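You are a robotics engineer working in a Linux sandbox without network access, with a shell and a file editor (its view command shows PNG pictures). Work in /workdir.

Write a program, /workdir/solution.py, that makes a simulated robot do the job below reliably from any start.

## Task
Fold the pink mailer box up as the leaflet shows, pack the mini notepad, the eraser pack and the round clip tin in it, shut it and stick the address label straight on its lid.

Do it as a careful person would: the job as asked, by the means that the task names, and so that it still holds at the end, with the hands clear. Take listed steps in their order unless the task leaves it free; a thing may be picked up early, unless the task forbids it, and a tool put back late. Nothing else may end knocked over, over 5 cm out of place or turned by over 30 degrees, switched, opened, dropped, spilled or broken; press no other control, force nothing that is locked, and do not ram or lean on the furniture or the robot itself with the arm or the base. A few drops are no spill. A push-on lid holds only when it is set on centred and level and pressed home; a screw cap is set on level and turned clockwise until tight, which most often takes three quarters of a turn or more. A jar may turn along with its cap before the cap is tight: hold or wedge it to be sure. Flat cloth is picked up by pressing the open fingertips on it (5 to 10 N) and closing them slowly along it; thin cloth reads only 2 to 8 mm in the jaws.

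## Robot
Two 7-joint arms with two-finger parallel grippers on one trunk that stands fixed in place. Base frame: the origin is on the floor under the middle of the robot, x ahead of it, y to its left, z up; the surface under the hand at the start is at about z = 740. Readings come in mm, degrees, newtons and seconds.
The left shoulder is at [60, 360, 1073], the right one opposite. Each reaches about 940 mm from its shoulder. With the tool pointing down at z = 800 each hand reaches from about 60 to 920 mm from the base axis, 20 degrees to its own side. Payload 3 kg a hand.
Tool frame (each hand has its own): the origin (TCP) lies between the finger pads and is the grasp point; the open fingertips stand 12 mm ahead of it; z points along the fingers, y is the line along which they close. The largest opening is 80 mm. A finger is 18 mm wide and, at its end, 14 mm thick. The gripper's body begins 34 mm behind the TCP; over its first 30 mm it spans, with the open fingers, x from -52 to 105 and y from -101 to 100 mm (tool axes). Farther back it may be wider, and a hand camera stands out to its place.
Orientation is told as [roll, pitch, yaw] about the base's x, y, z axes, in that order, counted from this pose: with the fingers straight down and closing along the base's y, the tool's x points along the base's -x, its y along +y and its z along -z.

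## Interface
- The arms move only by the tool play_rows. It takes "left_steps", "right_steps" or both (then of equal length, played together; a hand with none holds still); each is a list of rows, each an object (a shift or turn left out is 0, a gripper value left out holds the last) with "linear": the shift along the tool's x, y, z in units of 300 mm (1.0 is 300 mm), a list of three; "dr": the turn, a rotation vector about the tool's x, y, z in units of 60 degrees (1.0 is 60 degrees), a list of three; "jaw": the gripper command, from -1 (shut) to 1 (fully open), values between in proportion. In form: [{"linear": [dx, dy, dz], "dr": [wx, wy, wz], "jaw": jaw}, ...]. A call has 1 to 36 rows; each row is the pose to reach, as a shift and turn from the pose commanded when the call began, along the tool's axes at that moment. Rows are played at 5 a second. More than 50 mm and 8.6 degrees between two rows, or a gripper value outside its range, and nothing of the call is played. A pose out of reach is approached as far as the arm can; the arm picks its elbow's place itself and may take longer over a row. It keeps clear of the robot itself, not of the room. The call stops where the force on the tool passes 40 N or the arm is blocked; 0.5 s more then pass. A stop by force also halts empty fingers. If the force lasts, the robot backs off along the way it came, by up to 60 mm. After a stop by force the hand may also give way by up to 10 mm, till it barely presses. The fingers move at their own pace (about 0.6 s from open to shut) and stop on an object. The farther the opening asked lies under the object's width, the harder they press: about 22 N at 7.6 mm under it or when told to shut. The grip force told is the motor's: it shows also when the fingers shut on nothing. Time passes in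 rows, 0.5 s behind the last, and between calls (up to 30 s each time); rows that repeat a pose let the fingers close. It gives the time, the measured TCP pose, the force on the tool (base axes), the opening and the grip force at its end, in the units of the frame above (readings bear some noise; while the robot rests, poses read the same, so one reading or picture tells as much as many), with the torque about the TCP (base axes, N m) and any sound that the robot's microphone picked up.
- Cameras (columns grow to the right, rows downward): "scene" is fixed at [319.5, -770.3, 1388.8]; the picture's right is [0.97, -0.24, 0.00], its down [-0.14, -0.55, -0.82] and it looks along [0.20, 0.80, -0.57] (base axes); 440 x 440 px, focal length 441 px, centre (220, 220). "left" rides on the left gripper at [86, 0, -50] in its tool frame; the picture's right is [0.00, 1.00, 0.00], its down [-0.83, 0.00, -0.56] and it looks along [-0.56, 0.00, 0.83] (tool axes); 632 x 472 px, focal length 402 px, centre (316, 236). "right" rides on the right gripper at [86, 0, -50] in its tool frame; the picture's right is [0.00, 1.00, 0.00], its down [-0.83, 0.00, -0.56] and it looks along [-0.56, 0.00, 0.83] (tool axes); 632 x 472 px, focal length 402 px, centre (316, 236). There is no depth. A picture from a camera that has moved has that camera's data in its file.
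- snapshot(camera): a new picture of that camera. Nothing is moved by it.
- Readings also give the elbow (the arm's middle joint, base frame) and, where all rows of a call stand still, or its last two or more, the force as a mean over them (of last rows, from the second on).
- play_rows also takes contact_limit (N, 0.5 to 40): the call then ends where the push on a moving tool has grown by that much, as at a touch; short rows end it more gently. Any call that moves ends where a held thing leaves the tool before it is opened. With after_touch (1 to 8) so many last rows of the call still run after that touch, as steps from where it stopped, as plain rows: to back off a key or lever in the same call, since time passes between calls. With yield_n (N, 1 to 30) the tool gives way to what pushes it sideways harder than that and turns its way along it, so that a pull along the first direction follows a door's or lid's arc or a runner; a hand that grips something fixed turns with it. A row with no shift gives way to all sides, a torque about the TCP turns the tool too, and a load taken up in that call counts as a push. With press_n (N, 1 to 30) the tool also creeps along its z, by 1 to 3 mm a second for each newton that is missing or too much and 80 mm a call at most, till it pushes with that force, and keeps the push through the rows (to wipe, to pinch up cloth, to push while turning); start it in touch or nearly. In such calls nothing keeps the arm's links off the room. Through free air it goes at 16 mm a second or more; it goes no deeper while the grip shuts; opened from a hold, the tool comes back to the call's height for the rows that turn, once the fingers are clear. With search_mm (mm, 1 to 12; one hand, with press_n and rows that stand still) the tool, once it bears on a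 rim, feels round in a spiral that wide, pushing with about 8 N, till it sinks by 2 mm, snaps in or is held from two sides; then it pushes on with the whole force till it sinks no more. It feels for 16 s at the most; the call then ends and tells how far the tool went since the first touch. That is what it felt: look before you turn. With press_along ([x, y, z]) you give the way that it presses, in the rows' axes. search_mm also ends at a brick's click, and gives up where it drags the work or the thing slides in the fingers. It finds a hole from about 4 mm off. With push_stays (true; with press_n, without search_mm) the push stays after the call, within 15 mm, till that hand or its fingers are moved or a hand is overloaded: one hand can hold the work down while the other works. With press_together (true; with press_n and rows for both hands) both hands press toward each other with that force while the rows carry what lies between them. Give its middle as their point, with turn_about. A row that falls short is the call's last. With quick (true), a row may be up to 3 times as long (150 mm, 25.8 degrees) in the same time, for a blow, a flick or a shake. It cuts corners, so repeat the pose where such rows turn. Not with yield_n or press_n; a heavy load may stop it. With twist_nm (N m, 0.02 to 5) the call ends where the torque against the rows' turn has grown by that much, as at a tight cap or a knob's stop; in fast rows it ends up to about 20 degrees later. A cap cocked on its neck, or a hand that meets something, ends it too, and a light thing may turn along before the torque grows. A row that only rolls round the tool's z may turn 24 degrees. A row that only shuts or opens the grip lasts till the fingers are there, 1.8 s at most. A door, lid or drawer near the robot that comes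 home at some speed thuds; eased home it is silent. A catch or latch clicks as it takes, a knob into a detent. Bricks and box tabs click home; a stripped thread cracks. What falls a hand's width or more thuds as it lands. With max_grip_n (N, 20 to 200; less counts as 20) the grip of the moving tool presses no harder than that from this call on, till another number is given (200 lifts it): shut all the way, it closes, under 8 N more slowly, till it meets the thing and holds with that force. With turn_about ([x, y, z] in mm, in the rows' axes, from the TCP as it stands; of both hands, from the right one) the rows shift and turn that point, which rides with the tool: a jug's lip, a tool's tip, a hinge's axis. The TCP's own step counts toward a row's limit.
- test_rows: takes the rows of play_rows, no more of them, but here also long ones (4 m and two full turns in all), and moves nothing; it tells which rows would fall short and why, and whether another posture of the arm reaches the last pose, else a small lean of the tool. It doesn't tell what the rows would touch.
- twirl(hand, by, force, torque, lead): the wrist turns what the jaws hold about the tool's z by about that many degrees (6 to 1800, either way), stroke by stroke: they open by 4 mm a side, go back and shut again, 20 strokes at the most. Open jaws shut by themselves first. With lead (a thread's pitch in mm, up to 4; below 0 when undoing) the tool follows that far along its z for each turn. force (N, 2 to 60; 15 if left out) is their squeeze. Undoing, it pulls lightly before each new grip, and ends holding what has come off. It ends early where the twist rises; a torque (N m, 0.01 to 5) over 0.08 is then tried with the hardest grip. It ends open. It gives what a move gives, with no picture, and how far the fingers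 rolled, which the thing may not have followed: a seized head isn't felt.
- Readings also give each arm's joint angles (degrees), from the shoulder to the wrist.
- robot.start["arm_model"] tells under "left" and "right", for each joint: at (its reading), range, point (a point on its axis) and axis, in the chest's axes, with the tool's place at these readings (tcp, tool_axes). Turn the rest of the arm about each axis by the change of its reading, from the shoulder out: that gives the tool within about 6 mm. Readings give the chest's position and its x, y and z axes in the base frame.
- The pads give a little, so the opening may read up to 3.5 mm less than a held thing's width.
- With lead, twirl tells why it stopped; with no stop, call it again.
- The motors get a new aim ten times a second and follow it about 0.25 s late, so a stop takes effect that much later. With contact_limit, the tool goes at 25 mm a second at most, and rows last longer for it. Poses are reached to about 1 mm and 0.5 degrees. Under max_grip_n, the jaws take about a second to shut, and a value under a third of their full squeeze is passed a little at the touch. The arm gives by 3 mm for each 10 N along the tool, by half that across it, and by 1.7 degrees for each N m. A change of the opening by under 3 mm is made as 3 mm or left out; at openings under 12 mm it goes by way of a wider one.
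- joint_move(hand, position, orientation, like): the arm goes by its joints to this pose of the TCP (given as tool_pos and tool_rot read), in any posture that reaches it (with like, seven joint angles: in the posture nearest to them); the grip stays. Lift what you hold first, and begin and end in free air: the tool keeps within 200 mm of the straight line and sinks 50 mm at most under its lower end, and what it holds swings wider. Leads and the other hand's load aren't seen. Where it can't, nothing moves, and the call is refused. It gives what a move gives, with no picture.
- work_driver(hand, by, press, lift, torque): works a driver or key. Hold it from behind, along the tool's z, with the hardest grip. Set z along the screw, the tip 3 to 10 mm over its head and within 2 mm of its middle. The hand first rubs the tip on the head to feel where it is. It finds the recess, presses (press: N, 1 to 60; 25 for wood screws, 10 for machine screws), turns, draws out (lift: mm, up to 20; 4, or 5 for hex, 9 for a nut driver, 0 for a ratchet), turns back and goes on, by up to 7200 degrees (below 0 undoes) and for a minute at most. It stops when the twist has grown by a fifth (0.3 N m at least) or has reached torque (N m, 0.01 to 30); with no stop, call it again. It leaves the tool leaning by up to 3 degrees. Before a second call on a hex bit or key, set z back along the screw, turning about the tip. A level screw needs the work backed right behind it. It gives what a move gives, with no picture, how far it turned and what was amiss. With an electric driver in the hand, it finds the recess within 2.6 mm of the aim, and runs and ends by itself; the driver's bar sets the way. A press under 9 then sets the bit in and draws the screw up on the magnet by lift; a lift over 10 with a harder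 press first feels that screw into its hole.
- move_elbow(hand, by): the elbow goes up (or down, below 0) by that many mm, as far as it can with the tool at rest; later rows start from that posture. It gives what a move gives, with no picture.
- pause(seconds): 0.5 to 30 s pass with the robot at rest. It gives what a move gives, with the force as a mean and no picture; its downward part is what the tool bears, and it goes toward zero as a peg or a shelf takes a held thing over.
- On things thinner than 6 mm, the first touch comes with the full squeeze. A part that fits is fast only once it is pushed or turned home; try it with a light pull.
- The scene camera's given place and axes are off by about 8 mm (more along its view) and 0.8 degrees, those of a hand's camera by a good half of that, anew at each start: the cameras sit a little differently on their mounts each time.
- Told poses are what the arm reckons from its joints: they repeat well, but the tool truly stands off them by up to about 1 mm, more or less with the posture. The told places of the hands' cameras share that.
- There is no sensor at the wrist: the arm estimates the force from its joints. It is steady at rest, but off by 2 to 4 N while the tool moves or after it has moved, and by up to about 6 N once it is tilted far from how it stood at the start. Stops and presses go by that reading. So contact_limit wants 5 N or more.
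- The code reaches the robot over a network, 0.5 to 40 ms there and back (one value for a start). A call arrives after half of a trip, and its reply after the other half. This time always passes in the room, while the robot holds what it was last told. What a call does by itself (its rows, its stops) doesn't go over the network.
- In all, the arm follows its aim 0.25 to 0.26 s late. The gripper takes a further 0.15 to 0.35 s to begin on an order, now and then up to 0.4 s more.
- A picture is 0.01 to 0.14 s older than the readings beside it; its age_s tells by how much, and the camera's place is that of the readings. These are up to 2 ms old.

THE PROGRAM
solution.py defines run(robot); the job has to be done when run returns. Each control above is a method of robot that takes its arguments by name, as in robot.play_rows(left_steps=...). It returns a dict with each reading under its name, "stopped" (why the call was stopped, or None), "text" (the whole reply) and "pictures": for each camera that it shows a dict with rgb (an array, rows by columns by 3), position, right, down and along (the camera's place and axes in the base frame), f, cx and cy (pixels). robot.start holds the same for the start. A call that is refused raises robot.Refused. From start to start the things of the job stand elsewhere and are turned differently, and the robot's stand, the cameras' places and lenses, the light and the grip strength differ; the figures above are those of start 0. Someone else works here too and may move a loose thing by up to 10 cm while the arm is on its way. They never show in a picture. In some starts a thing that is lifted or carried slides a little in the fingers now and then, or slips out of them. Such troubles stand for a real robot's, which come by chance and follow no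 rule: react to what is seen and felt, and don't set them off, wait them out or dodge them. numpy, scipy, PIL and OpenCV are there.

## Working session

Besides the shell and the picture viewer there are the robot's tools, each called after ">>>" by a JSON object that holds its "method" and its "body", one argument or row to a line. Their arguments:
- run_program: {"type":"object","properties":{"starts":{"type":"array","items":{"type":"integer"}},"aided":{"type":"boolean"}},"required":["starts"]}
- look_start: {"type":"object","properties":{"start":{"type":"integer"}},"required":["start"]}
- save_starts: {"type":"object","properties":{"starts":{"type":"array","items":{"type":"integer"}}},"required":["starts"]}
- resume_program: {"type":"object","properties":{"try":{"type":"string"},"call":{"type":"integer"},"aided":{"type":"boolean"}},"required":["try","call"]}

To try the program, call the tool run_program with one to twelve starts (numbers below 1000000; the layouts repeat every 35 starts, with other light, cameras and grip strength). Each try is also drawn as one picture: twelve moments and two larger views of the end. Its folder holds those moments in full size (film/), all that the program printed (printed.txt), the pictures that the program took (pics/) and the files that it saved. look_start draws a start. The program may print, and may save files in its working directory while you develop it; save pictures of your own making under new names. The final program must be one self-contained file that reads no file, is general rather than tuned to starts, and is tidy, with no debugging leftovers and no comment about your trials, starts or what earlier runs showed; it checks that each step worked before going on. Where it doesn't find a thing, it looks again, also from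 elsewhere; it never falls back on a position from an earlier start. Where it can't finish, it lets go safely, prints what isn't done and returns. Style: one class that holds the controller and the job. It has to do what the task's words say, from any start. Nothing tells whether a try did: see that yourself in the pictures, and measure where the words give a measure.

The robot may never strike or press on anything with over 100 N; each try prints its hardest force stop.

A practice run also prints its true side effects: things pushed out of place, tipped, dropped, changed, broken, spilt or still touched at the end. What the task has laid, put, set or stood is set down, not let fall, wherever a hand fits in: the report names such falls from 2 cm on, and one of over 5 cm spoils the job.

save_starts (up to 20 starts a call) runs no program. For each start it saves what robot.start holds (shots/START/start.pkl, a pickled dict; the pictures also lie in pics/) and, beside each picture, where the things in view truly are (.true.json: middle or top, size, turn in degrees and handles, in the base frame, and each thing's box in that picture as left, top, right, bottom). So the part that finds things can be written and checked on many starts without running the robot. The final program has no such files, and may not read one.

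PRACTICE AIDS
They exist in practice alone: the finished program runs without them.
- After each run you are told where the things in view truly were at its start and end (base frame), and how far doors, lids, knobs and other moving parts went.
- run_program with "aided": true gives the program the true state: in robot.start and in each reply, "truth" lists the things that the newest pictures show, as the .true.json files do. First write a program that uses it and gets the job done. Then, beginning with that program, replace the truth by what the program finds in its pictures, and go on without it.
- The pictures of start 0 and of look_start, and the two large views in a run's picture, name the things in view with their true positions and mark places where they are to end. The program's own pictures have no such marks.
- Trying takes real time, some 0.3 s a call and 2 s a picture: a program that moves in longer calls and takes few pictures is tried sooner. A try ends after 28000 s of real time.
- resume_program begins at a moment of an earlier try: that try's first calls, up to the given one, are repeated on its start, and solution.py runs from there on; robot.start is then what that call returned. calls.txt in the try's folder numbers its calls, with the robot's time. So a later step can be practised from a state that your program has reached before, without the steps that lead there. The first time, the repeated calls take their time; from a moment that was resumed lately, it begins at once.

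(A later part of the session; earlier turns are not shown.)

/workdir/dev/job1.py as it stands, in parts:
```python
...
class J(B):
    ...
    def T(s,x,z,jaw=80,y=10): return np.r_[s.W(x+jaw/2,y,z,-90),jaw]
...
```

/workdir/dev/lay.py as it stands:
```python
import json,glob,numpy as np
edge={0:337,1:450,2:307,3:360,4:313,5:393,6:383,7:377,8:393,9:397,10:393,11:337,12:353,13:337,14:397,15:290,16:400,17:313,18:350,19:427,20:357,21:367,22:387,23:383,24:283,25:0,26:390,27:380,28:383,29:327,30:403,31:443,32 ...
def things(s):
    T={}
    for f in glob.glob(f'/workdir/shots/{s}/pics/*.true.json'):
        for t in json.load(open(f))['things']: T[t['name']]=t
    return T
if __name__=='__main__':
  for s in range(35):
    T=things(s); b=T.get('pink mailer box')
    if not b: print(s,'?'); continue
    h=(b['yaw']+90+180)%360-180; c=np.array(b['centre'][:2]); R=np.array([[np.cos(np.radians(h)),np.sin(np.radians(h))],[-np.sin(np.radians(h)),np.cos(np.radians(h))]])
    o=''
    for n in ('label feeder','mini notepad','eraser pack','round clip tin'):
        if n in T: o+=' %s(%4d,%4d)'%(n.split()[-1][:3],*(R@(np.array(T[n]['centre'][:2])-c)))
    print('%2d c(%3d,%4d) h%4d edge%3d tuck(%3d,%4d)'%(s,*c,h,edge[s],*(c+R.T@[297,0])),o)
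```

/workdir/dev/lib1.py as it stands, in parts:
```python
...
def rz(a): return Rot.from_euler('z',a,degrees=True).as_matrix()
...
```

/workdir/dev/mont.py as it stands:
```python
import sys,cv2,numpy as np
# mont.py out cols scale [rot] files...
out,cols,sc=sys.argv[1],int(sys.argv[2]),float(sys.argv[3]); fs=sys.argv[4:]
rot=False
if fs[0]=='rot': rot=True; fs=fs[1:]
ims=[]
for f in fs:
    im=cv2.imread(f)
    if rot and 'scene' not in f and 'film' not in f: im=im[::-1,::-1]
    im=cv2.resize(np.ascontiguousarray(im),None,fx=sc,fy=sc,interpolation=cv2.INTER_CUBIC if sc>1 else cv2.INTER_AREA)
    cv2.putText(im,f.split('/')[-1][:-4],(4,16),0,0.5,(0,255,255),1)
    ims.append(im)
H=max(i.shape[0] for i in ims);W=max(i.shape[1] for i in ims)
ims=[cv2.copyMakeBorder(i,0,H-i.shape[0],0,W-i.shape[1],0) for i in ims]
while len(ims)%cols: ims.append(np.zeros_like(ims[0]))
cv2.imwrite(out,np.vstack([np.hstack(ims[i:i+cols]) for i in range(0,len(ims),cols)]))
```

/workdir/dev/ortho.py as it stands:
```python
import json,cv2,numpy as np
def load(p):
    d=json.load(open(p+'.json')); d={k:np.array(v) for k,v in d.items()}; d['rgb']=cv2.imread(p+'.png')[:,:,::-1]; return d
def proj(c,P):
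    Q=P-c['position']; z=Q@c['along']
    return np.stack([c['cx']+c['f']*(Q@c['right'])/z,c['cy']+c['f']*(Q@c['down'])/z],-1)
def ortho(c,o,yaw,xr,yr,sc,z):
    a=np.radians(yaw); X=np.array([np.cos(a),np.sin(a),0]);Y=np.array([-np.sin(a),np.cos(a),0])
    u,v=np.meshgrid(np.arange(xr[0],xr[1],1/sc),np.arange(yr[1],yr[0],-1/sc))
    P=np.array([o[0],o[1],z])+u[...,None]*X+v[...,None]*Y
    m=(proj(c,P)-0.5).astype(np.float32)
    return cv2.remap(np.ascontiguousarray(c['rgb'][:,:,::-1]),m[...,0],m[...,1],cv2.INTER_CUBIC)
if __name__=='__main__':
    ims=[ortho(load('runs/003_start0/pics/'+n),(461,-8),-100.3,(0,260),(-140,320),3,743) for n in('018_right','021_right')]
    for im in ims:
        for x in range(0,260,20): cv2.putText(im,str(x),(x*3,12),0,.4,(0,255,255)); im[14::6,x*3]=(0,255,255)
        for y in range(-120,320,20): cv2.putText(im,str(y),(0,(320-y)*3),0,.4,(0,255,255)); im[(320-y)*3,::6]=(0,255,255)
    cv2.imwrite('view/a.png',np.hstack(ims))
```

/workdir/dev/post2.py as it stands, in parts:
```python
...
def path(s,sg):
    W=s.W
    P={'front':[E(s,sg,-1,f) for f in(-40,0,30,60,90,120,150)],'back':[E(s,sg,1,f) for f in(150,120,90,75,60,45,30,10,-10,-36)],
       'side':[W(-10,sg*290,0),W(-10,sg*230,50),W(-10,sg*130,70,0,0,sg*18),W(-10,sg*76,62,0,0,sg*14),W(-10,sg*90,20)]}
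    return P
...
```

>>> {"method": "run_program", "body": {
  "starts": [0,25,19,24,20,32],
  "aided": true
}}

```text
start 0: the program ran to its end; ended at 17 s after 16 calls; force stops 0; side effects: none; picture: runs/075_start0/film.png
truly, at the start (base frame, mm): pink mailer box middle [461.0, -8.0, 741.0], turned -100.0 degrees; mini notepad middle [459.0, 330.0, 748.0], turned -101.0 degrees; pink mailer box inside top [464.0, -9.0, 743.0], turned -100.0 degrees; eraser pack middle [623.0, 186.0, 748.0], turned -102.0 degrees; round clip tin middle [407.0, 236.0, 748.0], turned 23.0 degrees; address label middle [624.0, -355.0, 815.0], turned -104.0 degrees; pink mailer box right lid wing middle [619.0, -146.0, 741.0], turned to 0.0 degrees (shut 90.0, open 0.0); pink mailer box right back ear middle [528.0, -137.0, 741.0], turned to 0.0 degrees (shut 90.0, open 0.0); pink mailer box lid middle [638.0, -40.0, 741.0], turned to -0.0 degrees (shut 90.0, open 0.0); pink mailer box right outer wall middle [438.0, -134.0, 741.0], turned to -0.0 degrees (shut 90.0, open 0.0); pink mailer box back wall middle [550.0, -24.0, 741.0], turned to -0.0 degrees (shut 90.0, open 0.0); pink mailer box right wall top middle [431.0, -171.0, 741.0], turned to 0.0 degrees (shut 90.0, open 0.0); label feeder middle [666.0, -365.0, 777.0], turned -104.0 degrees; pink mailer box right inner wall middle [424.0, -208.0, 741.0], turned to 0.0 degrees (shut 90.0, open 0.0); pink mailer box tuck flap middle [722.0, -56.0, 741.0], turned to -0.0 degrees (shut 90.0, open 0.0); pink mailer box right front ear middle [352.0, -105.0, 741.0], turned to -0.0 degrees (shut 90.0, open 0.0)
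truly, at the end (base frame, mm): pink mailer box middle [461.0, -8.0, 741.0], turned -100.0 degrees; mini notepad middle [459.0, 330.0, 748.0], turned -101.0 degrees; pink mailer box inside top [464.0, -9.0, 743.0], turned -100.0 degrees; eraser pack middle [623.0, 186.0, 748.0], turned -102.0 degrees; round clip tin middle [407.0, 236.0, 748.0], turned 23.0 degrees; address label middle [624.0, -355.0, 815.0], turned -104.0 degrees; pink mailer box left inner wall middle [497.0, 192.0, 741.0], turned to 0.0 degrees (shut 90.0, open 0.0); pink mailer box right back ear middle [528.0, -137.0, 741.0], turned to 0.0 degrees (shut 90.0, open 0.0); pink mailer box right lid wing middle [619.0, -146.0, 741.0], turned to 0.0 degrees (shut 90.0, open 0.0); pink mailer box left wall top middle [490.0, 155.0, 741.0], turned to 0.0 degrees (shut 90.0, open 0.0); pink mailer box left back ear middle [569.0, 89.0, 741.0], turned to 0.0 degrees (shut 90.0, open 0.0); pink mailer box left outer wall middle [484.0, 118.0, 741.0], turned to -0.0 degrees (shut 90.0, open 0.0); label feeder middle [666.0, -365.0, 777.0], turned -104.0 degrees; pink mailer box right wall top middle [431.0, -171.0, 741.0], turned to 0.0 degrees (shut 90.0, open 0.0); pink mailer box right inner wall middle [424.0, -208.0, 741.0], turned to 0.0 degrees (shut 90.0, open 0.0); pink mailer box right outer wall middle [438.0, -134.0, 741.0], turned to -0.0 degrees (shut 90.0, open 0.0)
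truly, parts that move: pink mailer box right lid wing turns from 90 (shut) to 0 (open) degrees: 0 at the start, 0 to 0 on the way, 0 at the end; pink mailer box right back ear turns from 90 (shut) to 0 (open) degrees: 0 at the start, 0 to 0 on the way, 0 at the end; pink mailer box lid turns from 90 (shut) to 0 (open) degrees: -0 at the start, -0 to -0 on the way, -0 at the end; pink mailer box right outer wall turns from 90 (shut) to 0 (open) degrees: -0 at the start, -0 to -0 on the way, -0 at the end; pink mailer box back wall turns from 90 (shut) to 0 (open) degrees: -0 at the start, -0 to -0 on the way, -0 at the end; pink mailer box right wall top turns from 90 (shut) to 0 (open) degrees: 0 at the start, 0 to 0 on the way, 0 at the end; pink mailer box right inner wall turns from 90 (shut) to 0 (open) degrees: 0 at the start, 0 to 0 on the way, 0 at the end; pink mailer box tuck flap turns from 90 (shut) to 0 (open) degrees: -0 at the start, -0 to -0 on the way, -0 at the end

start 25: the program ran to its end; ended at 17 s after 16 calls; force stops 0; side effects: none; picture: runs/075_start25/film.png
truly, at the start (base frame, mm): pink mailer box middle [585.0, -23.0, 741.0], turned -62.0 degrees; mini notepad middle [358.0, 103.0, 748.0], turned -159.0 degrees; pink mailer box inside top [588.0, -21.0, 743.0], turned -62.0 degrees; eraser pack middle [609.0, 233.0, 748.0], turned -92.0 degrees; round clip tin middle [496.0, 294.0, 748.0], turned 164.0 degrees; address label middle [868.0, -317.0, 815.0], turned -74.0 degrees; pink mailer box left inner wall middle [489.0, 156.0, 741.0], turned to 0.0 degrees (shut 90.0, open 0.0); pink mailer box left wall top middle [506.0, 124.0, 741.0], turned to 0.0 degrees (shut 90.0, open 0.0); pink mailer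 box left back ear middle [609.0, 121.0, 741.0], turned to 0.0 degrees (shut 90.0, open 0.0); pink mailer box left outer wall middle [524.0, 90.0, 741.0], turned to -0.0 degrees (shut 90.0, open 0.0); pink mailer box right front ear middle [560.0, -166.0, 741.0], turned to -0.0 degrees (shut 90.0, open 0.0); pink mailer box left lid wing middle [693.0, 157.0, 741.0], turned to 0.0 degrees (shut 90.0, open 0.0); pink mailer box front wall middle [505.0, -65.0, 741.0], turned to 0.0 degrees (shut 90.0, open 0.0); pink mailer box left front ear middle [451.0, 37.0, 741.0], turned to -0.0 degrees (shut 90.0, open 0.0); pink mailer box right outer wall middle [645.0, -135.0, 741.0], turned to -0.0 degrees (shut 90.0, open 0.0); pink mailer box right wall top middle [663.0, -169.0, 741.0], turned to 0.0 degrees (shut 90.0, open 0.0)
truly, at the end (base frame, mm): pink mailer box middle [585.0, -23.0, 741.0], turned -62.0 degrees; mini notepad middle [358.0, 103.0, 748.0], turned -159.0 degrees; pink mailer box inside top [588.0, -21.0, 743.0], turned -62.0 degrees; eraser pack middle [609.0, 233.0, 748.0], turned -92.0 degrees; round clip tin middle [496.0, 294.0, 748.0], turned 164.0 degrees; address label middle [868.0, -317.0, 815.0], turned -74.0 degrees; pink mailer box right front ear middle [560.0, -166.0, 741.0], turned to -0.0 degrees (shut 90.0, open 0.0); pink mailer box left inner wall middle [489.0, 156.0, 741.0], turned to 0.0 degrees (shut 90.0, open 0.0); pink mailer box left back ear middle [609.0, 121.0, 741.0], turned to 0.0 degrees (shut 90.0, open 0.0); pink mailer box left wall top middle [506.0, 124.0, 741.0], turned to 0.0 degrees (shut 90.0, open 0.0); pink mailer box right wall top middle [663.0, -169.0, 741.0], turned to 0.0 degrees (shut 90.0,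 open 0.0); pink mailer box right outer wall middle [645.0, -135.0, 741.0], turned to -0.0 degrees (shut 90.0, open 0.0); pink mailer box right inner wall middle [681.0, -201.0, 741.0], turned to 0.0 degrees (shut 90.0, open 0.0); pink mailer box left outer wall middle [524.0, 90.0, 741.0], turned to -0.0 degrees (shut 90.0, open 0.0); pink mailer box left lid wing middle [693.0, 157.0, 741.0], turned to 0.0 degrees (shut 90.0, open 0.0); pink mailer box front wall middle [505.0, -65.0, 741.0], turned to 0.0 degrees (shut 90.0, open 0.0)
truly, parts that move: pink mailer box left inner wall turns from 90 (shut) to 0 (open) degrees: 0 at the start, 0 to 0 on the way, 0 at the end; pink mailer box left wall top turns from 90 (shut) to 0 (open) degrees: 0 at the start, 0 to 0 on the way, 0 at the end; pink mailer box left back ear turns from 90 (shut) to 0 (open) degrees: 0 at the start, 0 to 0 on the way, 0 at the end; pink mailer box left outer wall turns from 90 (shut) to 0 (open) degrees: -0 at the start, -0 to -0 on the way, -0 at the end; pink mailer box right front ear turns from 90 (shut) to 0 (open) degrees: -0 at the start, -0 to -0 on the way, -0 at the end; pink mailer box left lid wing turns from 90 (shut) to 0 (open) degrees: 0 at the start, 0 to 0 on the way, 0 at the end; pink mailer box front wall turns from 90 (shut) to 0 (open) degrees: 0 at the start, 0 to 0 on the way, 0 at the end; pink mailer box left front ear turns from 90 (shut) to 0 (open) degrees: -0 at the start, -0 to -0 on the way, -0 at the end

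start 19: the program ran to its end; ended at 16 s after 16 calls; force stops 0; side effects: none; picture: runs/075_start19/film.png
truly, at the start (base frame, mm): pink mailer box middle [578.0, -87.0, 741.0], turned -104.0 degrees; mini notepad middle [594.0, 217.0, 748.0], turned -71.0 degrees; pink mailer box inside top [582.0, -88.0, 743.0], turned -104.0 degrees; eraser pack middle [778.0, 231.0, 748.0], turned -25.0 degrees; round clip tin middle [753.0, 97.0, 748.0], turned -21.0 degrees; address label middle [723.0, -440.0, 815.0], turned -65.0 degrees; pink mailer box left front ear middle [520.0, 47.0, 741.0], turned to -0.0 degrees (shut 90.0, open 0.0); pink mailer box left inner wall middle [629.0, 110.0, 741.0], turned to 0.0 degrees (shut 90.0, open 0.0); pink mailer box left wall top middle [619.0, 74.0, 741.0], turned to 0.0 degrees (shut 90.0, open 0.0); pink mailer box left outer wall middle [610.0, 37.0, 741.0], turned to -0.0 degrees (shut 90.0, open 0.0); pink mailer box right inner wall middle [528.0, -283.0, 741.0], turned to 0.0 degrees (shut 90.0, open 0.0); pink mailer box right wall top middle [537.0, -247.0, 741.0], turned to 0.0 degrees (shut 90.0, open 0.0); pink mailer box right back ear middle [637.0, -220.0, 741.0], turned to 0.0 degrees (shut 90.0, open 0.0); pink mailer box right outer wall middle [547.0, -211.0, 741.0], turned to -0.0 degrees (shut 90.0, open 0.0); pink mailer box front wall middle [490.0, -64.0, 741.0], turned to 0.0 degrees (shut 90.0, open 0.0); pink mailer box right lid wing middle [726.0, -236.0, 741.0], turned to 0.0 degrees (shut 90.0, open 0.0)
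truly, at the end (base frame, mm): pink mailer box middle [578.0, -87.0, 741.0], turned -104.0 degrees; mini notepad middle [594.0, 217.0, 748.0], turned -71.0 degrees; pink mailer box inside top [582.0, -88.0, 743.0], turned -104.0 degrees; eraser pack middle [778.0, 231.0, 748.0], turned -25.0 degrees; round clip tin middle [753.0, 97.0, 748.0], turned -21.0 degrees; address label middle [723.0, -440.0, 815.0], turned -65.0 degrees; pink mailer box right outer wall middle [547.0, -211.0, 741.0], turned to -0.0 degrees (shut 90.0, open 0.0); pink mailer box right wall top middle [537.0, -247.0, 741.0], turned to 0.0 degrees (shut 90.0, open 0.0); pink mailer box right back ear middle [637.0, -220.0, 741.0], turned to 0.0 degrees (shut 90.0, open 0.0); pink mailer box right inner wall middle [528.0, -283.0, 741.0], turned to 0.0 degrees (shut 90.0, open 0.0); pink mailer box right front ear middle [463.0, -176.0, 741.0], turned to -0.0 degrees (shut 90.0, open 0.0); pink mailer box left inner wall middle [629.0, 110.0, 741.0], turned to 0.0 degrees (shut 90.0, open 0.0); pink mailer box left wall top middle [619.0, 74.0, 741.0], turned to 0.0 degrees (shut 90.0, open 0.0); pink mailer box back wall middle [667.0, -109.0, 741.0], turned to -0.0 degrees (shut 90.0, open 0.0); pink mailer box front wall middle [490.0, -64.0, 741.0], turned to 0.0 degrees (shut 90.0, open 0.0); pink mailer box left front ear middle [520.0, 47.0, 741.0], turned to -0.0 degrees (shut 90.0, open 0.0)
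truly, parts that move: pink mailer box left front ear turns from 90 (shut) to 0 (open) degrees: -0 at the start, -0 to -0 on the way, -0 at the end; pink mailer box left inner wall turns from 90 (shut) to 0 (open) degrees: 0 at the start, 0 to 0 on the way, 0 at the end; pink mailer box left wall top turns from 90 (shut) to 0 (open) degrees: 0 at the start, 0 to 0 on the way, 0 at the end; pink mailer box left outer wall turns from 90 (shut) to 0 (open) degrees: -0 at the start, -0 to -0 on the way, -0 at the end; pink mailer box right inner wall turns from 90 (shut) to 0 (open) degrees: 0 at the start, 0 to 0 on the way, 0 at the end; pink mailer box right wall top turns from 90 (shut) to 0 (open) degrees: 0 at the start, 0 to 0 on the way, 0 at the end; pink mailer box right back ear turns from 90 (shut) to 0 (open) degrees: 0 at the start, 0 to 0 on the way, 0 at the end; pink mailer box right outer wall turns from 90 (shut) to 0 (open) degrees: -0 at the start, -0 to -0 on the way, -0 at the end

start 24: the program ran to its end; ended at 17 s after 16 calls; force stops 0; side effects: none; picture: runs/075_start24/film.png
truly, at the start (base frame, mm): pink mailer box middle [543.0, -48.0, 741.0], turned 40.0 degrees; mini notepad middle [353.0, 287.0, 748.0], turned -81.0 degrees; pink mailer box inside top [540.0, -45.0, 743.0], turned 40.0 degrees; eraser pack middle [637.0, 267.0, 748.0], turned -80.0 degrees; round clip tin middle [475.0, 289.0, 748.0], turned -154.0 degrees; address label middle [389.0, -393.0, 815.0], turned -50.0 degrees; pink mailer box left front ear middle [513.0, -191.0, 741.0], turned to -0.0 degrees (shut 90.0, open 0.0); pink mailer box left outer wall middle [445.0, -131.0, 741.0], turned to -0.0 degrees (shut 90.0,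 open 0.0); pink mailer box left wall top middle [417.0, -156.0, 741.0], turned to 0.0 degrees (shut 90.0, open 0.0); pink mailer box front wall middle [602.0, -117.0, 741.0], turned to 0.0 degrees (shut 90.0, open 0.0); pink mailer box left inner wall middle [388.0, -180.0, 741.0], turned to 0.0 degrees (shut 90.0, open 0.0); pink mailer box left back ear middle [397.0, -55.0, 741.0], turned to 0.0 degrees (shut 90.0, open 0.0); label feeder middle [422.0, -365.0, 777.0], turned -50.0 degrees; pink mailer box back wall middle [484.0, 21.0, 741.0], turned to -0.0 degrees (shut 90.0, open 0.0); pink mailer box right lid wing middle [508.0, 159.0, 741.0], turned to 0.0 degrees (shut 90.0, open 0.0); pink mailer box tuck flap middle [371.0, 155.0, 741.0], turned to -0.0 degrees (shut 90.0, open 0.0)
truly, at the end (base frame, mm): pink mailer box middle [543.0, -48.0, 741.0], turned 40.0 degrees; mini notepad middle [353.0, 287.0, 748.0], turned -81.0 degrees; pink mailer box inside top [540.0, -45.0, 743.0], turned 40.0 degrees; eraser pack middle [637.0, 267.0, 748.0], turned -80.0 degrees; round clip tin middle [475.0, 289.0, 748.0], turned -154.0 degrees; address label middle [389.0, -393.0, 815.0], turned -50.0 degrees; pink mailer box left front ear middle [513.0, -191.0, 741.0], turned to -0.0 degrees (shut 90.0, open 0.0); pink mailer box right lid wing middle [508.0, 159.0, 741.0], turned to 0.0 degrees (shut 90.0, open 0.0); pink mailer box front wall middle [602.0, -117.0, 741.0], turned to 0.0 degrees (shut 90.0, open 0.0); pink mailer box right back ear middle [573.0, 95.0, 741.0], turned to 0.0 degrees (shut 90.0, open 0.0); pink mailer box left outer wall middle [445.0, -131.0, 741.0], turned to -0.0 degrees (shut 90.0, open 0.0); label feeder middle [422.0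, -365.0, 777.0], turned -50.0 degrees; pink mailer box left wall top middle [417.0, -156.0, 741.0], turned to 0.0 degrees (shut 90.0, open 0.0); pink mailer box right wall top middle [669.0, 59.0, 741.0], turned to 0.0 degrees (shut 90.0, open 0.0); pink mailer box left inner wall middle [388.0, -180.0, 741.0], turned to 0.0 degrees (shut 90.0, open 0.0); pink mailer box right inner wall middle [698.0, 83.0, 741.0], turned to 0.0 degrees (shut 90.0, open 0.0)
truly, parts that move: pink mailer box left front ear turns from 90 (shut) to 0 (open) degrees: -0 at the start, -0 to -0 on the way, -0 at the end; pink mailer box left outer wall turns from 90 (shut) to 0 (open) degrees: -0 at the start, -0 to -0 on the way, -0 at the end; pink mailer box left wall top turns from 90 (shut) to 0 (open) degrees: 0 at the start, 0 to 0 on the way, 0 at the end; pink mailer box front wall turns from 90 (shut) to 0 (open) degrees: 0 at the start, 0 to 0 on the way, 0 at the end; pink mailer box left inner wall turns from 90 (shut) to 0 (open) degrees: 0 at the start, 0 to 0 on the way, 0 at the end; pink mailer box left back ear turns from 90 (shut) to 0 (open) degrees: 0 at the start, 0 to 0 on the way, 0 at the end; pink mailer box back wall turns from 90 (shut) to 0 (open) degrees: -0 at the start, -0 to -0 on the way, -0 at the end; pink mailer box right lid wing turns from 90 (shut) to 0 (open) degrees: 0 at the start, 0 to 0 on the way, 0 at the end

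start 20: the program ran to its end; ended at 16 s after 16 calls; force stops 0; side effects: none; picture: runs/075_start20/film.png
truly, at the start (base frame, mm): pink mailer box middle [506.0, -133.0, 741.0], turned -66.0 degrees; mini notepad middle [390.0, 201.0, 748.0], turned 73.0 degrees; pink mailer box inside top [509.0, -132.0, 743.0], turned -66.0 degrees; eraser pack middle [645.0, 253.0, 748.0], turned 128.0 degrees; round clip tin middle [572.0, 141.0, 748.0], turned -8.0 degrees; address label middle [424.0, -368.0, 815.0], turned -117.0 degrees; pink mailer box right wall top middle [574.0, -284.0, 741.0], turned to 0.0 degrees (shut 90.0, open 0.0); pink mailer box right outer wall middle [558.0, -250.0, 741.0], turned to -0.0 degrees (shut 90.0, open 0.0); pink mailer box right inner wall middle [589.0, -318.0, 741.0], turned to 0.0 degrees (shut 90.0, open 0.0); label feeder middle [463.0, -388.0, 777.0], turned -117.0 degrees; pink mailer box right back ear middle [634.0, -201.0, 741.0], turned to 0.0 degrees (shut 90.0, open 0.0); pink mailer box right front ear middle [471.0, -275.0, 741.0], turned to -0.0 degrees (shut 90.0, open 0.0); pink mailer box back wall middle [589.0, -96.0, 741.0], turned to -0.0 degrees (shut 90.0, open 0.0); pink mailer box front wall middle [423.0, -170.0, 741.0], turned to 0.0 degrees (shut 90.0, open 0.0); pink mailer box right lid wing middle [714.0, -157.0, 741.0], turned to 0.0 degrees (shut 90.0, open 0.0); pink mailer box lid middle [670.0, -59.0, 741.0], turned to -0.0 degrees (shut 90.0, open 0.0)
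truly, at the end (base frame, mm): pink mailer box middle [506.0, -133.0, 741.0], turned -66.0 degrees; mini notepad middle [390.0, 201.0, 748.0], turned 73.0 degrees; pink mailer box inside top [509.0, -132.0, 743.0], turned -66.0 degrees; eraser pack middle [645.0, 253.0, 748.0], turned 128.0 degrees; round clip tin middle [572.0, 141.0, 748.0], turned -8.0 degrees; address label middle [424.0, -368.0, 815.0], turned -117.0 degrees; pink mailer box right outer wall middle [558.0, -250.0, 741.0], turned to -0.0 degrees (shut 90.0, open 0.0); pink mailer box right back ear middle [634.0, -201.0, 741.0], turned to 0.0 degrees (shut 90.0, open 0.0); pink mailer box right wall top middle [574.0, -284.0, 741.0], turned to 0.0 degrees (shut 90.0, open 0.0); pink mailer box back wall middle [589.0, -96.0, 741.0], turned to -0.0 degrees (shut 90.0, open 0.0); pink mailer box right front ear middle [471.0, -275.0, 741.0], turned to -0.0 degrees (shut 90.0, open 0.0); pink mailer box right inner wall middle [589.0, -318.0, 741.0], turned to 0.0 degrees (shut 90.0, open 0.0); pink mailer box front wall middle [423.0, -170.0, 741.0], turned to 0.0 degrees (shut 90.0, open 0.0); label feeder middle [463.0, -388.0, 777.0], turned -117.0 degrees; pink mailer box right lid wing middle [714.0, -157.0, 741.0], turned to 0.0 degrees (shut 90.0, open 0.0); pink mailer box left lid wing middle [626.0, 39.0, 741.0], turned to 0.0 degrees (shut 90.0, open 0.0)
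truly, parts that move: pink mailer box right wall top turns from 90 (shut) to 0 (open) degrees: 0 at the start, 0 to 0 on the way, 0 at the end; pink mailer box right outer wall turns from 90 (shut) to 0 (open) degrees: -0 at the start, -0 to -0 on the way, -0 at the end; pink mailer box right inner wall turns from 90 (shut) to 0 (open) degrees: 0 at the start, 0 to 0 on the way, 0 at the end; pink mailer box right back ear turns from 90 (shut) to 0 (open) degrees: 0 at the start, 0 to 0 on the way, 0 at the end; pink mailer box right front ear turns from 90 (shut) to 0 (open) degrees: -0 at the start, -0 to -0 on the way, -0 at the end; pink mailer box back wall turns from 90 (shut) to 0 (open) degrees: -0 at the start, -0 to -0 on the way, -0 at the end; pink mailer box front wall turns from 90 (shut) to 0 (open) degrees: 0 at the start, 0 to 0 on the way, 0 at the end; pink mailer box right lid wing turns from 90 (shut) to 0 (open) degrees: 0 at the start, 0 to 0 on the way, 0 at the end

start 32: the program ran to its end; ended at 16 s after 16 calls; force stops 0; side effects: none; picture: runs/075_start32/film.png
truly, at the start (base frame, mm): pink mailer box middle [571.0, -13.0, 741.0], turned -105.0 degrees; mini notepad middle [865.0, 240.0, 748.0], turned 6.0 degrees; pink mailer box inside top [574.0, -14.0, 743.0], turned -105.0 degrees; eraser pack middle [724.0, 326.0, 748.0], turned 47.0 degrees; round clip tin middle [551.0, 314.0, 748.0], turned -68.0 degrees; address label middle [534.0, -371.0, 815.0], turned -57.0 degrees; pink mailer box right back ear middle [626.0, -148.0, 741.0], turned to 0.0 degrees (shut 90.0, open 0.0); pink mailer box left front ear middle [515.0, 122.0, 741.0], turned to -0.0 degrees (shut 90.0, open 0.0); pink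 mailer box right lid wing middle [716.0, -165.0, 741.0], turned to 0.0 degrees (shut 90.0, open 0.0); pink mailer box left inner wall middle [625.0, 183.0, 741.0], turned to 0.0 degrees (shut 90.0, open 0.0); pink mailer box right outer wall middle [537.0, -136.0, 741.0], turned to -0.0 degrees (shut 90.0, open 0.0); pink mailer box left wall top middle [615.0, 147.0, 741.0], turned to 0.0 degrees (shut 90.0, open 0.0); pink mailer box back wall middle [658.0, -37.0, 741.0], turned to -0.0 degrees (shut 90.0, open 0.0); pink mailer box right wall top middle [526.0, -173.0, 741.0], turned to 0.0 degrees (shut 90.0, open 0.0); pink mailer box lid middle [745.0, -61.0, 741.0], turned to -0.0 degrees (shut 90.0, open 0.0); pink mailer box left outer wall middle [605.0, 111.0, 741.0], turned to -0.0 degrees (shut 90.0, open 0.0)
truly, at the end (base frame, mm): pink mailer box middle [571.0, -13.0, 741.0], turned -105.0 degrees; mini notepad middle [865.0, 240.0, 748.0], turned 6.0 degrees; pink mailer box inside top [574.0, -14.0, 743.0], turned -105.0 degrees; eraser pack middle [724.0, 326.0, 748.0], turned 47.0 degrees; round clip tin middle [551.0, 314.0, 748.0], turned -68.0 degrees; address label middle [534.0, -371.0, 815.0], turned -57.0 degrees; label feeder middle [570.0, -347.0, 777.0], turned -57.0 degrees; pink mailer box right wall top middle [526.0, -173.0, 741.0], turned to 0.0 degrees (shut 90.0, open 0.0); pink mailer box right inner wall middle [517.0, -209.0, 741.0], turned to 0.0 degrees (shut 90.0, open 0.0); pink mailer box left inner wall middle [625.0, 183.0, 741.0], turned to 0.0 degrees (shut 90.0, open 0.0); pink mailer box right outer wall middle [537.0, -136.0, 741.0], turned to -0.0 degrees (shut 90.0, open 0.0); pink mailer box left wall top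 middle [615.0, 147.0, 741.0], turned to 0.0 degrees (shut 90.0, open 0.0); pink mailer box right back ear middle [626.0, -148.0, 741.0], turned to 0.0 degrees (shut 90.0, open 0.0); pink mailer box left front ear middle [515.0, 122.0, 741.0], turned to -0.0 degrees (shut 90.0, open 0.0); pink mailer box left outer wall middle [605.0, 111.0, 741.0], turned to -0.0 degrees (shut 90.0, open 0.0); pink mailer box right front ear middle [454.0, -100.0, 741.0], turned to -0.0 degrees (shut 90.0, open 0.0)
truly, parts that move: pink mailer box right back ear turns from 90 (shut) to 0 (open) degrees: 0 at the start, 0 to 0 on the way, 0 at the end; pink mailer box left front ear turns from 90 (shut) to 0 (open) degrees: -0 at the start, -0 to -0 on the way, -0 at the end; pink mailer box right lid wing turns from 90 (shut) to 0 (open) degrees: 0 at the start, 0 to 0 on the way, 0 at the end; pink mailer box left inner wall turns from 90 (shut) to 0 (open) degrees: 0 at the start, 0 to 0 on the way, 0 at the end; pink mailer box right outer wall turns from 90 (shut) to 0 (open) degrees: -0 at the start, -0 to -0 on the way, -0 at the end; pink mailer box left wall top turns from 90 (shut) to 0 (open) degrees: 0 at the start, 0 to 0 on the way, 0 at the end; pink mailer box back wall turns from 90 (shut) to 0 (open) degrees: -0 at the start, -0 to -0 on the way, -0 at the end; pink mailer box right wall top turns from 90 (shut) to 0 (open) degrees: 0 at the start, 0 to 0 on the way, 0 at the end
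```

```bash
cd /workdir; ls runs/075_start0/pics | tr '\n' ' '; python dev/mont.py view/a.png 4 0.55 $(ls runs/075_start25/pics/*_{left,right}.png | sort | head -4) $(ls runs/075_start19/pics/*_{left,right}.png | sort | head -4) $(ls runs/075_start20/pics/*_{left,right}.png | sort | tail -6 | head -4)
```

```text
000_left.json 000_left.png 000_right.json 000_right.png 000_scene.json 000_scene.png 002_left.json 002_left.png 003_right.json 003_right.png 004_scene.json 004_scene.png 006_left.json 006_left.png 007_right.json 007_right.png 010_left.json 010_left.png 011_right.json 011_right.png 013_left.json 013_left.png 014_right.json 014_right.png 017_left.json 017_left.png 018_right.json 018_right.png 
```

View /workdir/view/a.png

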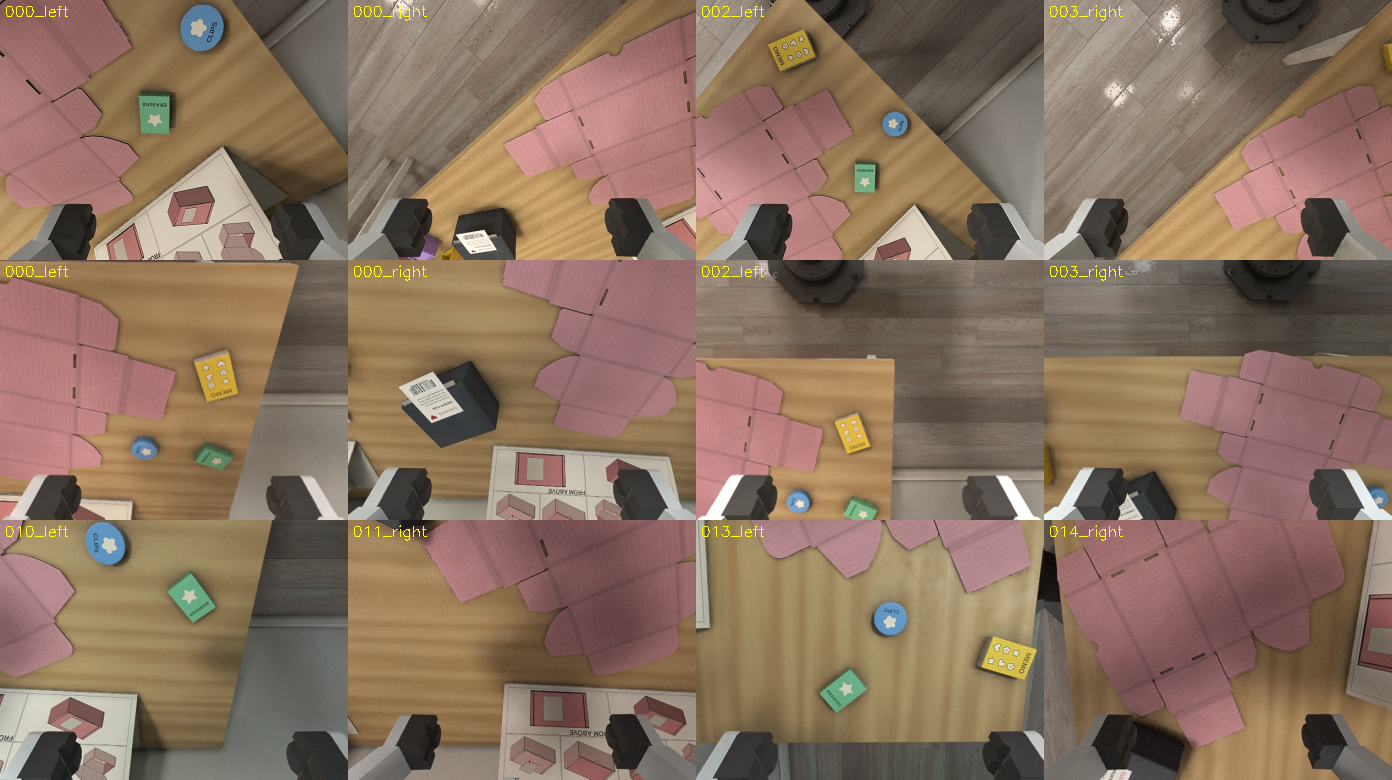

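```bash
cd /workdir; cat > dev/col.py <<'E'
import pickle,numpy as np,sys,cv2,collections
sys.path.insert(0,'dev'); np.set_printoptions(precision=2,suppress=True,linewidth=200)
from lay import things,edge
from ortho import proj
from lib1 import rz
S=collections.defaultdict(list)
for s in range(35):
    d=pickle.load(open(f'shots/{s}/start.pkl','rb')); T=things(s)
    for h in('left','right'):
        c={k:np.array(v) for k,v in d['pictures'][h].items()}; im=cv2.blur(c['rgb'].astype('f4'),(3,3))+3
        uv=np.log(np.stack([im[...,0]/im[...,1],im[...,2]/im[...,1],im.mean(2)],-1))
        def samp(P):
            p=proj(c,P).astype(int); ok=(p[:,0]>=0)&(p[:,0]<632)&(p[:,1]>=0)&(p[:,1]<350); return uv[p[ok,1],p[ok,0]]
        def area(n,a,b,z):
            t=T[n]; G=np.array([[x,y,0] for x in np.linspace(-a,a,12) for y in np.linspace(-b,b,12)])@rz(t['yaw']).T+[*t['centre'][:2],z]; return samp(G)
        R={'pink':area('pink mailer box',200,50,743),'note':area('mini notepad',22,33,756),'eras':area('eraser pack',18,28,756),'tin':area('round clip tin',16,16,756)}
        if 'label feeder' in T: R['feed']=area('label feeder',55,55,790); 
        if 'address label' in T: R['label']=area('address label',28,36,815)
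        G=samp(np.array([[x,y,740.] for x in np.arange(480,760,6) for y in np.arange(-450,250,6)])); G=G[(G[:,1]<-.25)&(G[:,0]>0)]; R['wood']=G
        R['floor']=samp(np.array([[x,y,740.] for x in np.arange(480,760,6) for y in np.arange(480,600,6)]))
        R['finger']=np.r_[uv[440:470,50:90].reshape(-1,3),uv[440:470,545:580].reshape(-1,3)]
        w=np.median(G,0)
        for k,v in R.items():
            if len(v)>60: S[k].append(np.median(v,0)); S[k+'-wood'].append(np.median(v,0)-w)
        S['woodspread'].append(np.percentile(abs(G-w),97,axis=0))
for k,v in S.items(): print('%-12s'%k,len(v),np.min(v,0),np.median(v,0),np.max(v,0))
E
python dev/col.py
```

```text
eras         34 [-0.5 -0.3  4.6] [-0.4 -0.3  4.9] [-0.3 -0.2  5.1]
eras-wood    34 [-0.7  0.1 -0.2] [-0.6  0.1  0.1] [-0.6  0.1  0.2]
wood         70 [ 0.1 -0.5  4.5] [ 0.2 -0.4  4.8] [ 0.3 -0.3  5.1]
wood-wood    70 [0. 0. 0.] [0. 0. 0.] [0. 0. 0.]
floor        29 [-0.  -0.4  4.3] [ 0.  -0.1  4.6] [ 0.2 -0.   4.8]
floor-wood   29 [-0.2  0.  -0.6] [-0.2  0.3 -0.3] [ 0.   0.3 -0.1]
finger       70 [-0.1 -0.2  3.9] [ 0.  -0.   4.8] [0.1 0.  5.2]
finger-wood  70 [-0.2  0.3 -1. ] [-0.2  0.3 -0. ] [-0.1  0.4  0.4]
woodspread   70 [0.  0.  0.1] [0.  0.  0.3] [0.1 0.7 1. ]
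feed         14 [-0.  -0.1  4.1] [ 0.  -0.   4.3] [0.1 0.  4.7]
feed-wood    14 [-0.2  0.3 -0.6] [-0.2  0.4 -0.5] [-0.2  0.4 -0.4]
label        15 [-0.  -0.2  5.2] [ 0.  -0.1  5.4] [ 0.1 -0.   5.5]
label-wood   15 [-0.2  0.3  0.4] [-0.2  0.3  0.5] [-0.2  0.4  0.9]
pink         35 [ 0.3 -0.1  4.5] [0.3 0.  4.9] [0.4 0.1 5.1]
pink-wood    35 [ 0.1  0.4 -0.3] [0.1 0.4 0. ] [0.2 0.4 0.2]
note         19 [ 0.1 -1.   4.7] [ 0.2 -1.   5. ] [ 0.3 -0.8  5.2]
note-wood    19 [-0.1 -0.7 -0.2] [-0.  -0.6  0.1] [-0.  -0.4  0.2]
tin          25 [-0.5  0.2  4.6] [-0.4  0.2  4.9] [-0.3  0.3  5.1]
tin-wood     25 [-0.6  0.6 -0.2] [-0.6  0.6  0.1] [-0.5  0.6  0.2]
```

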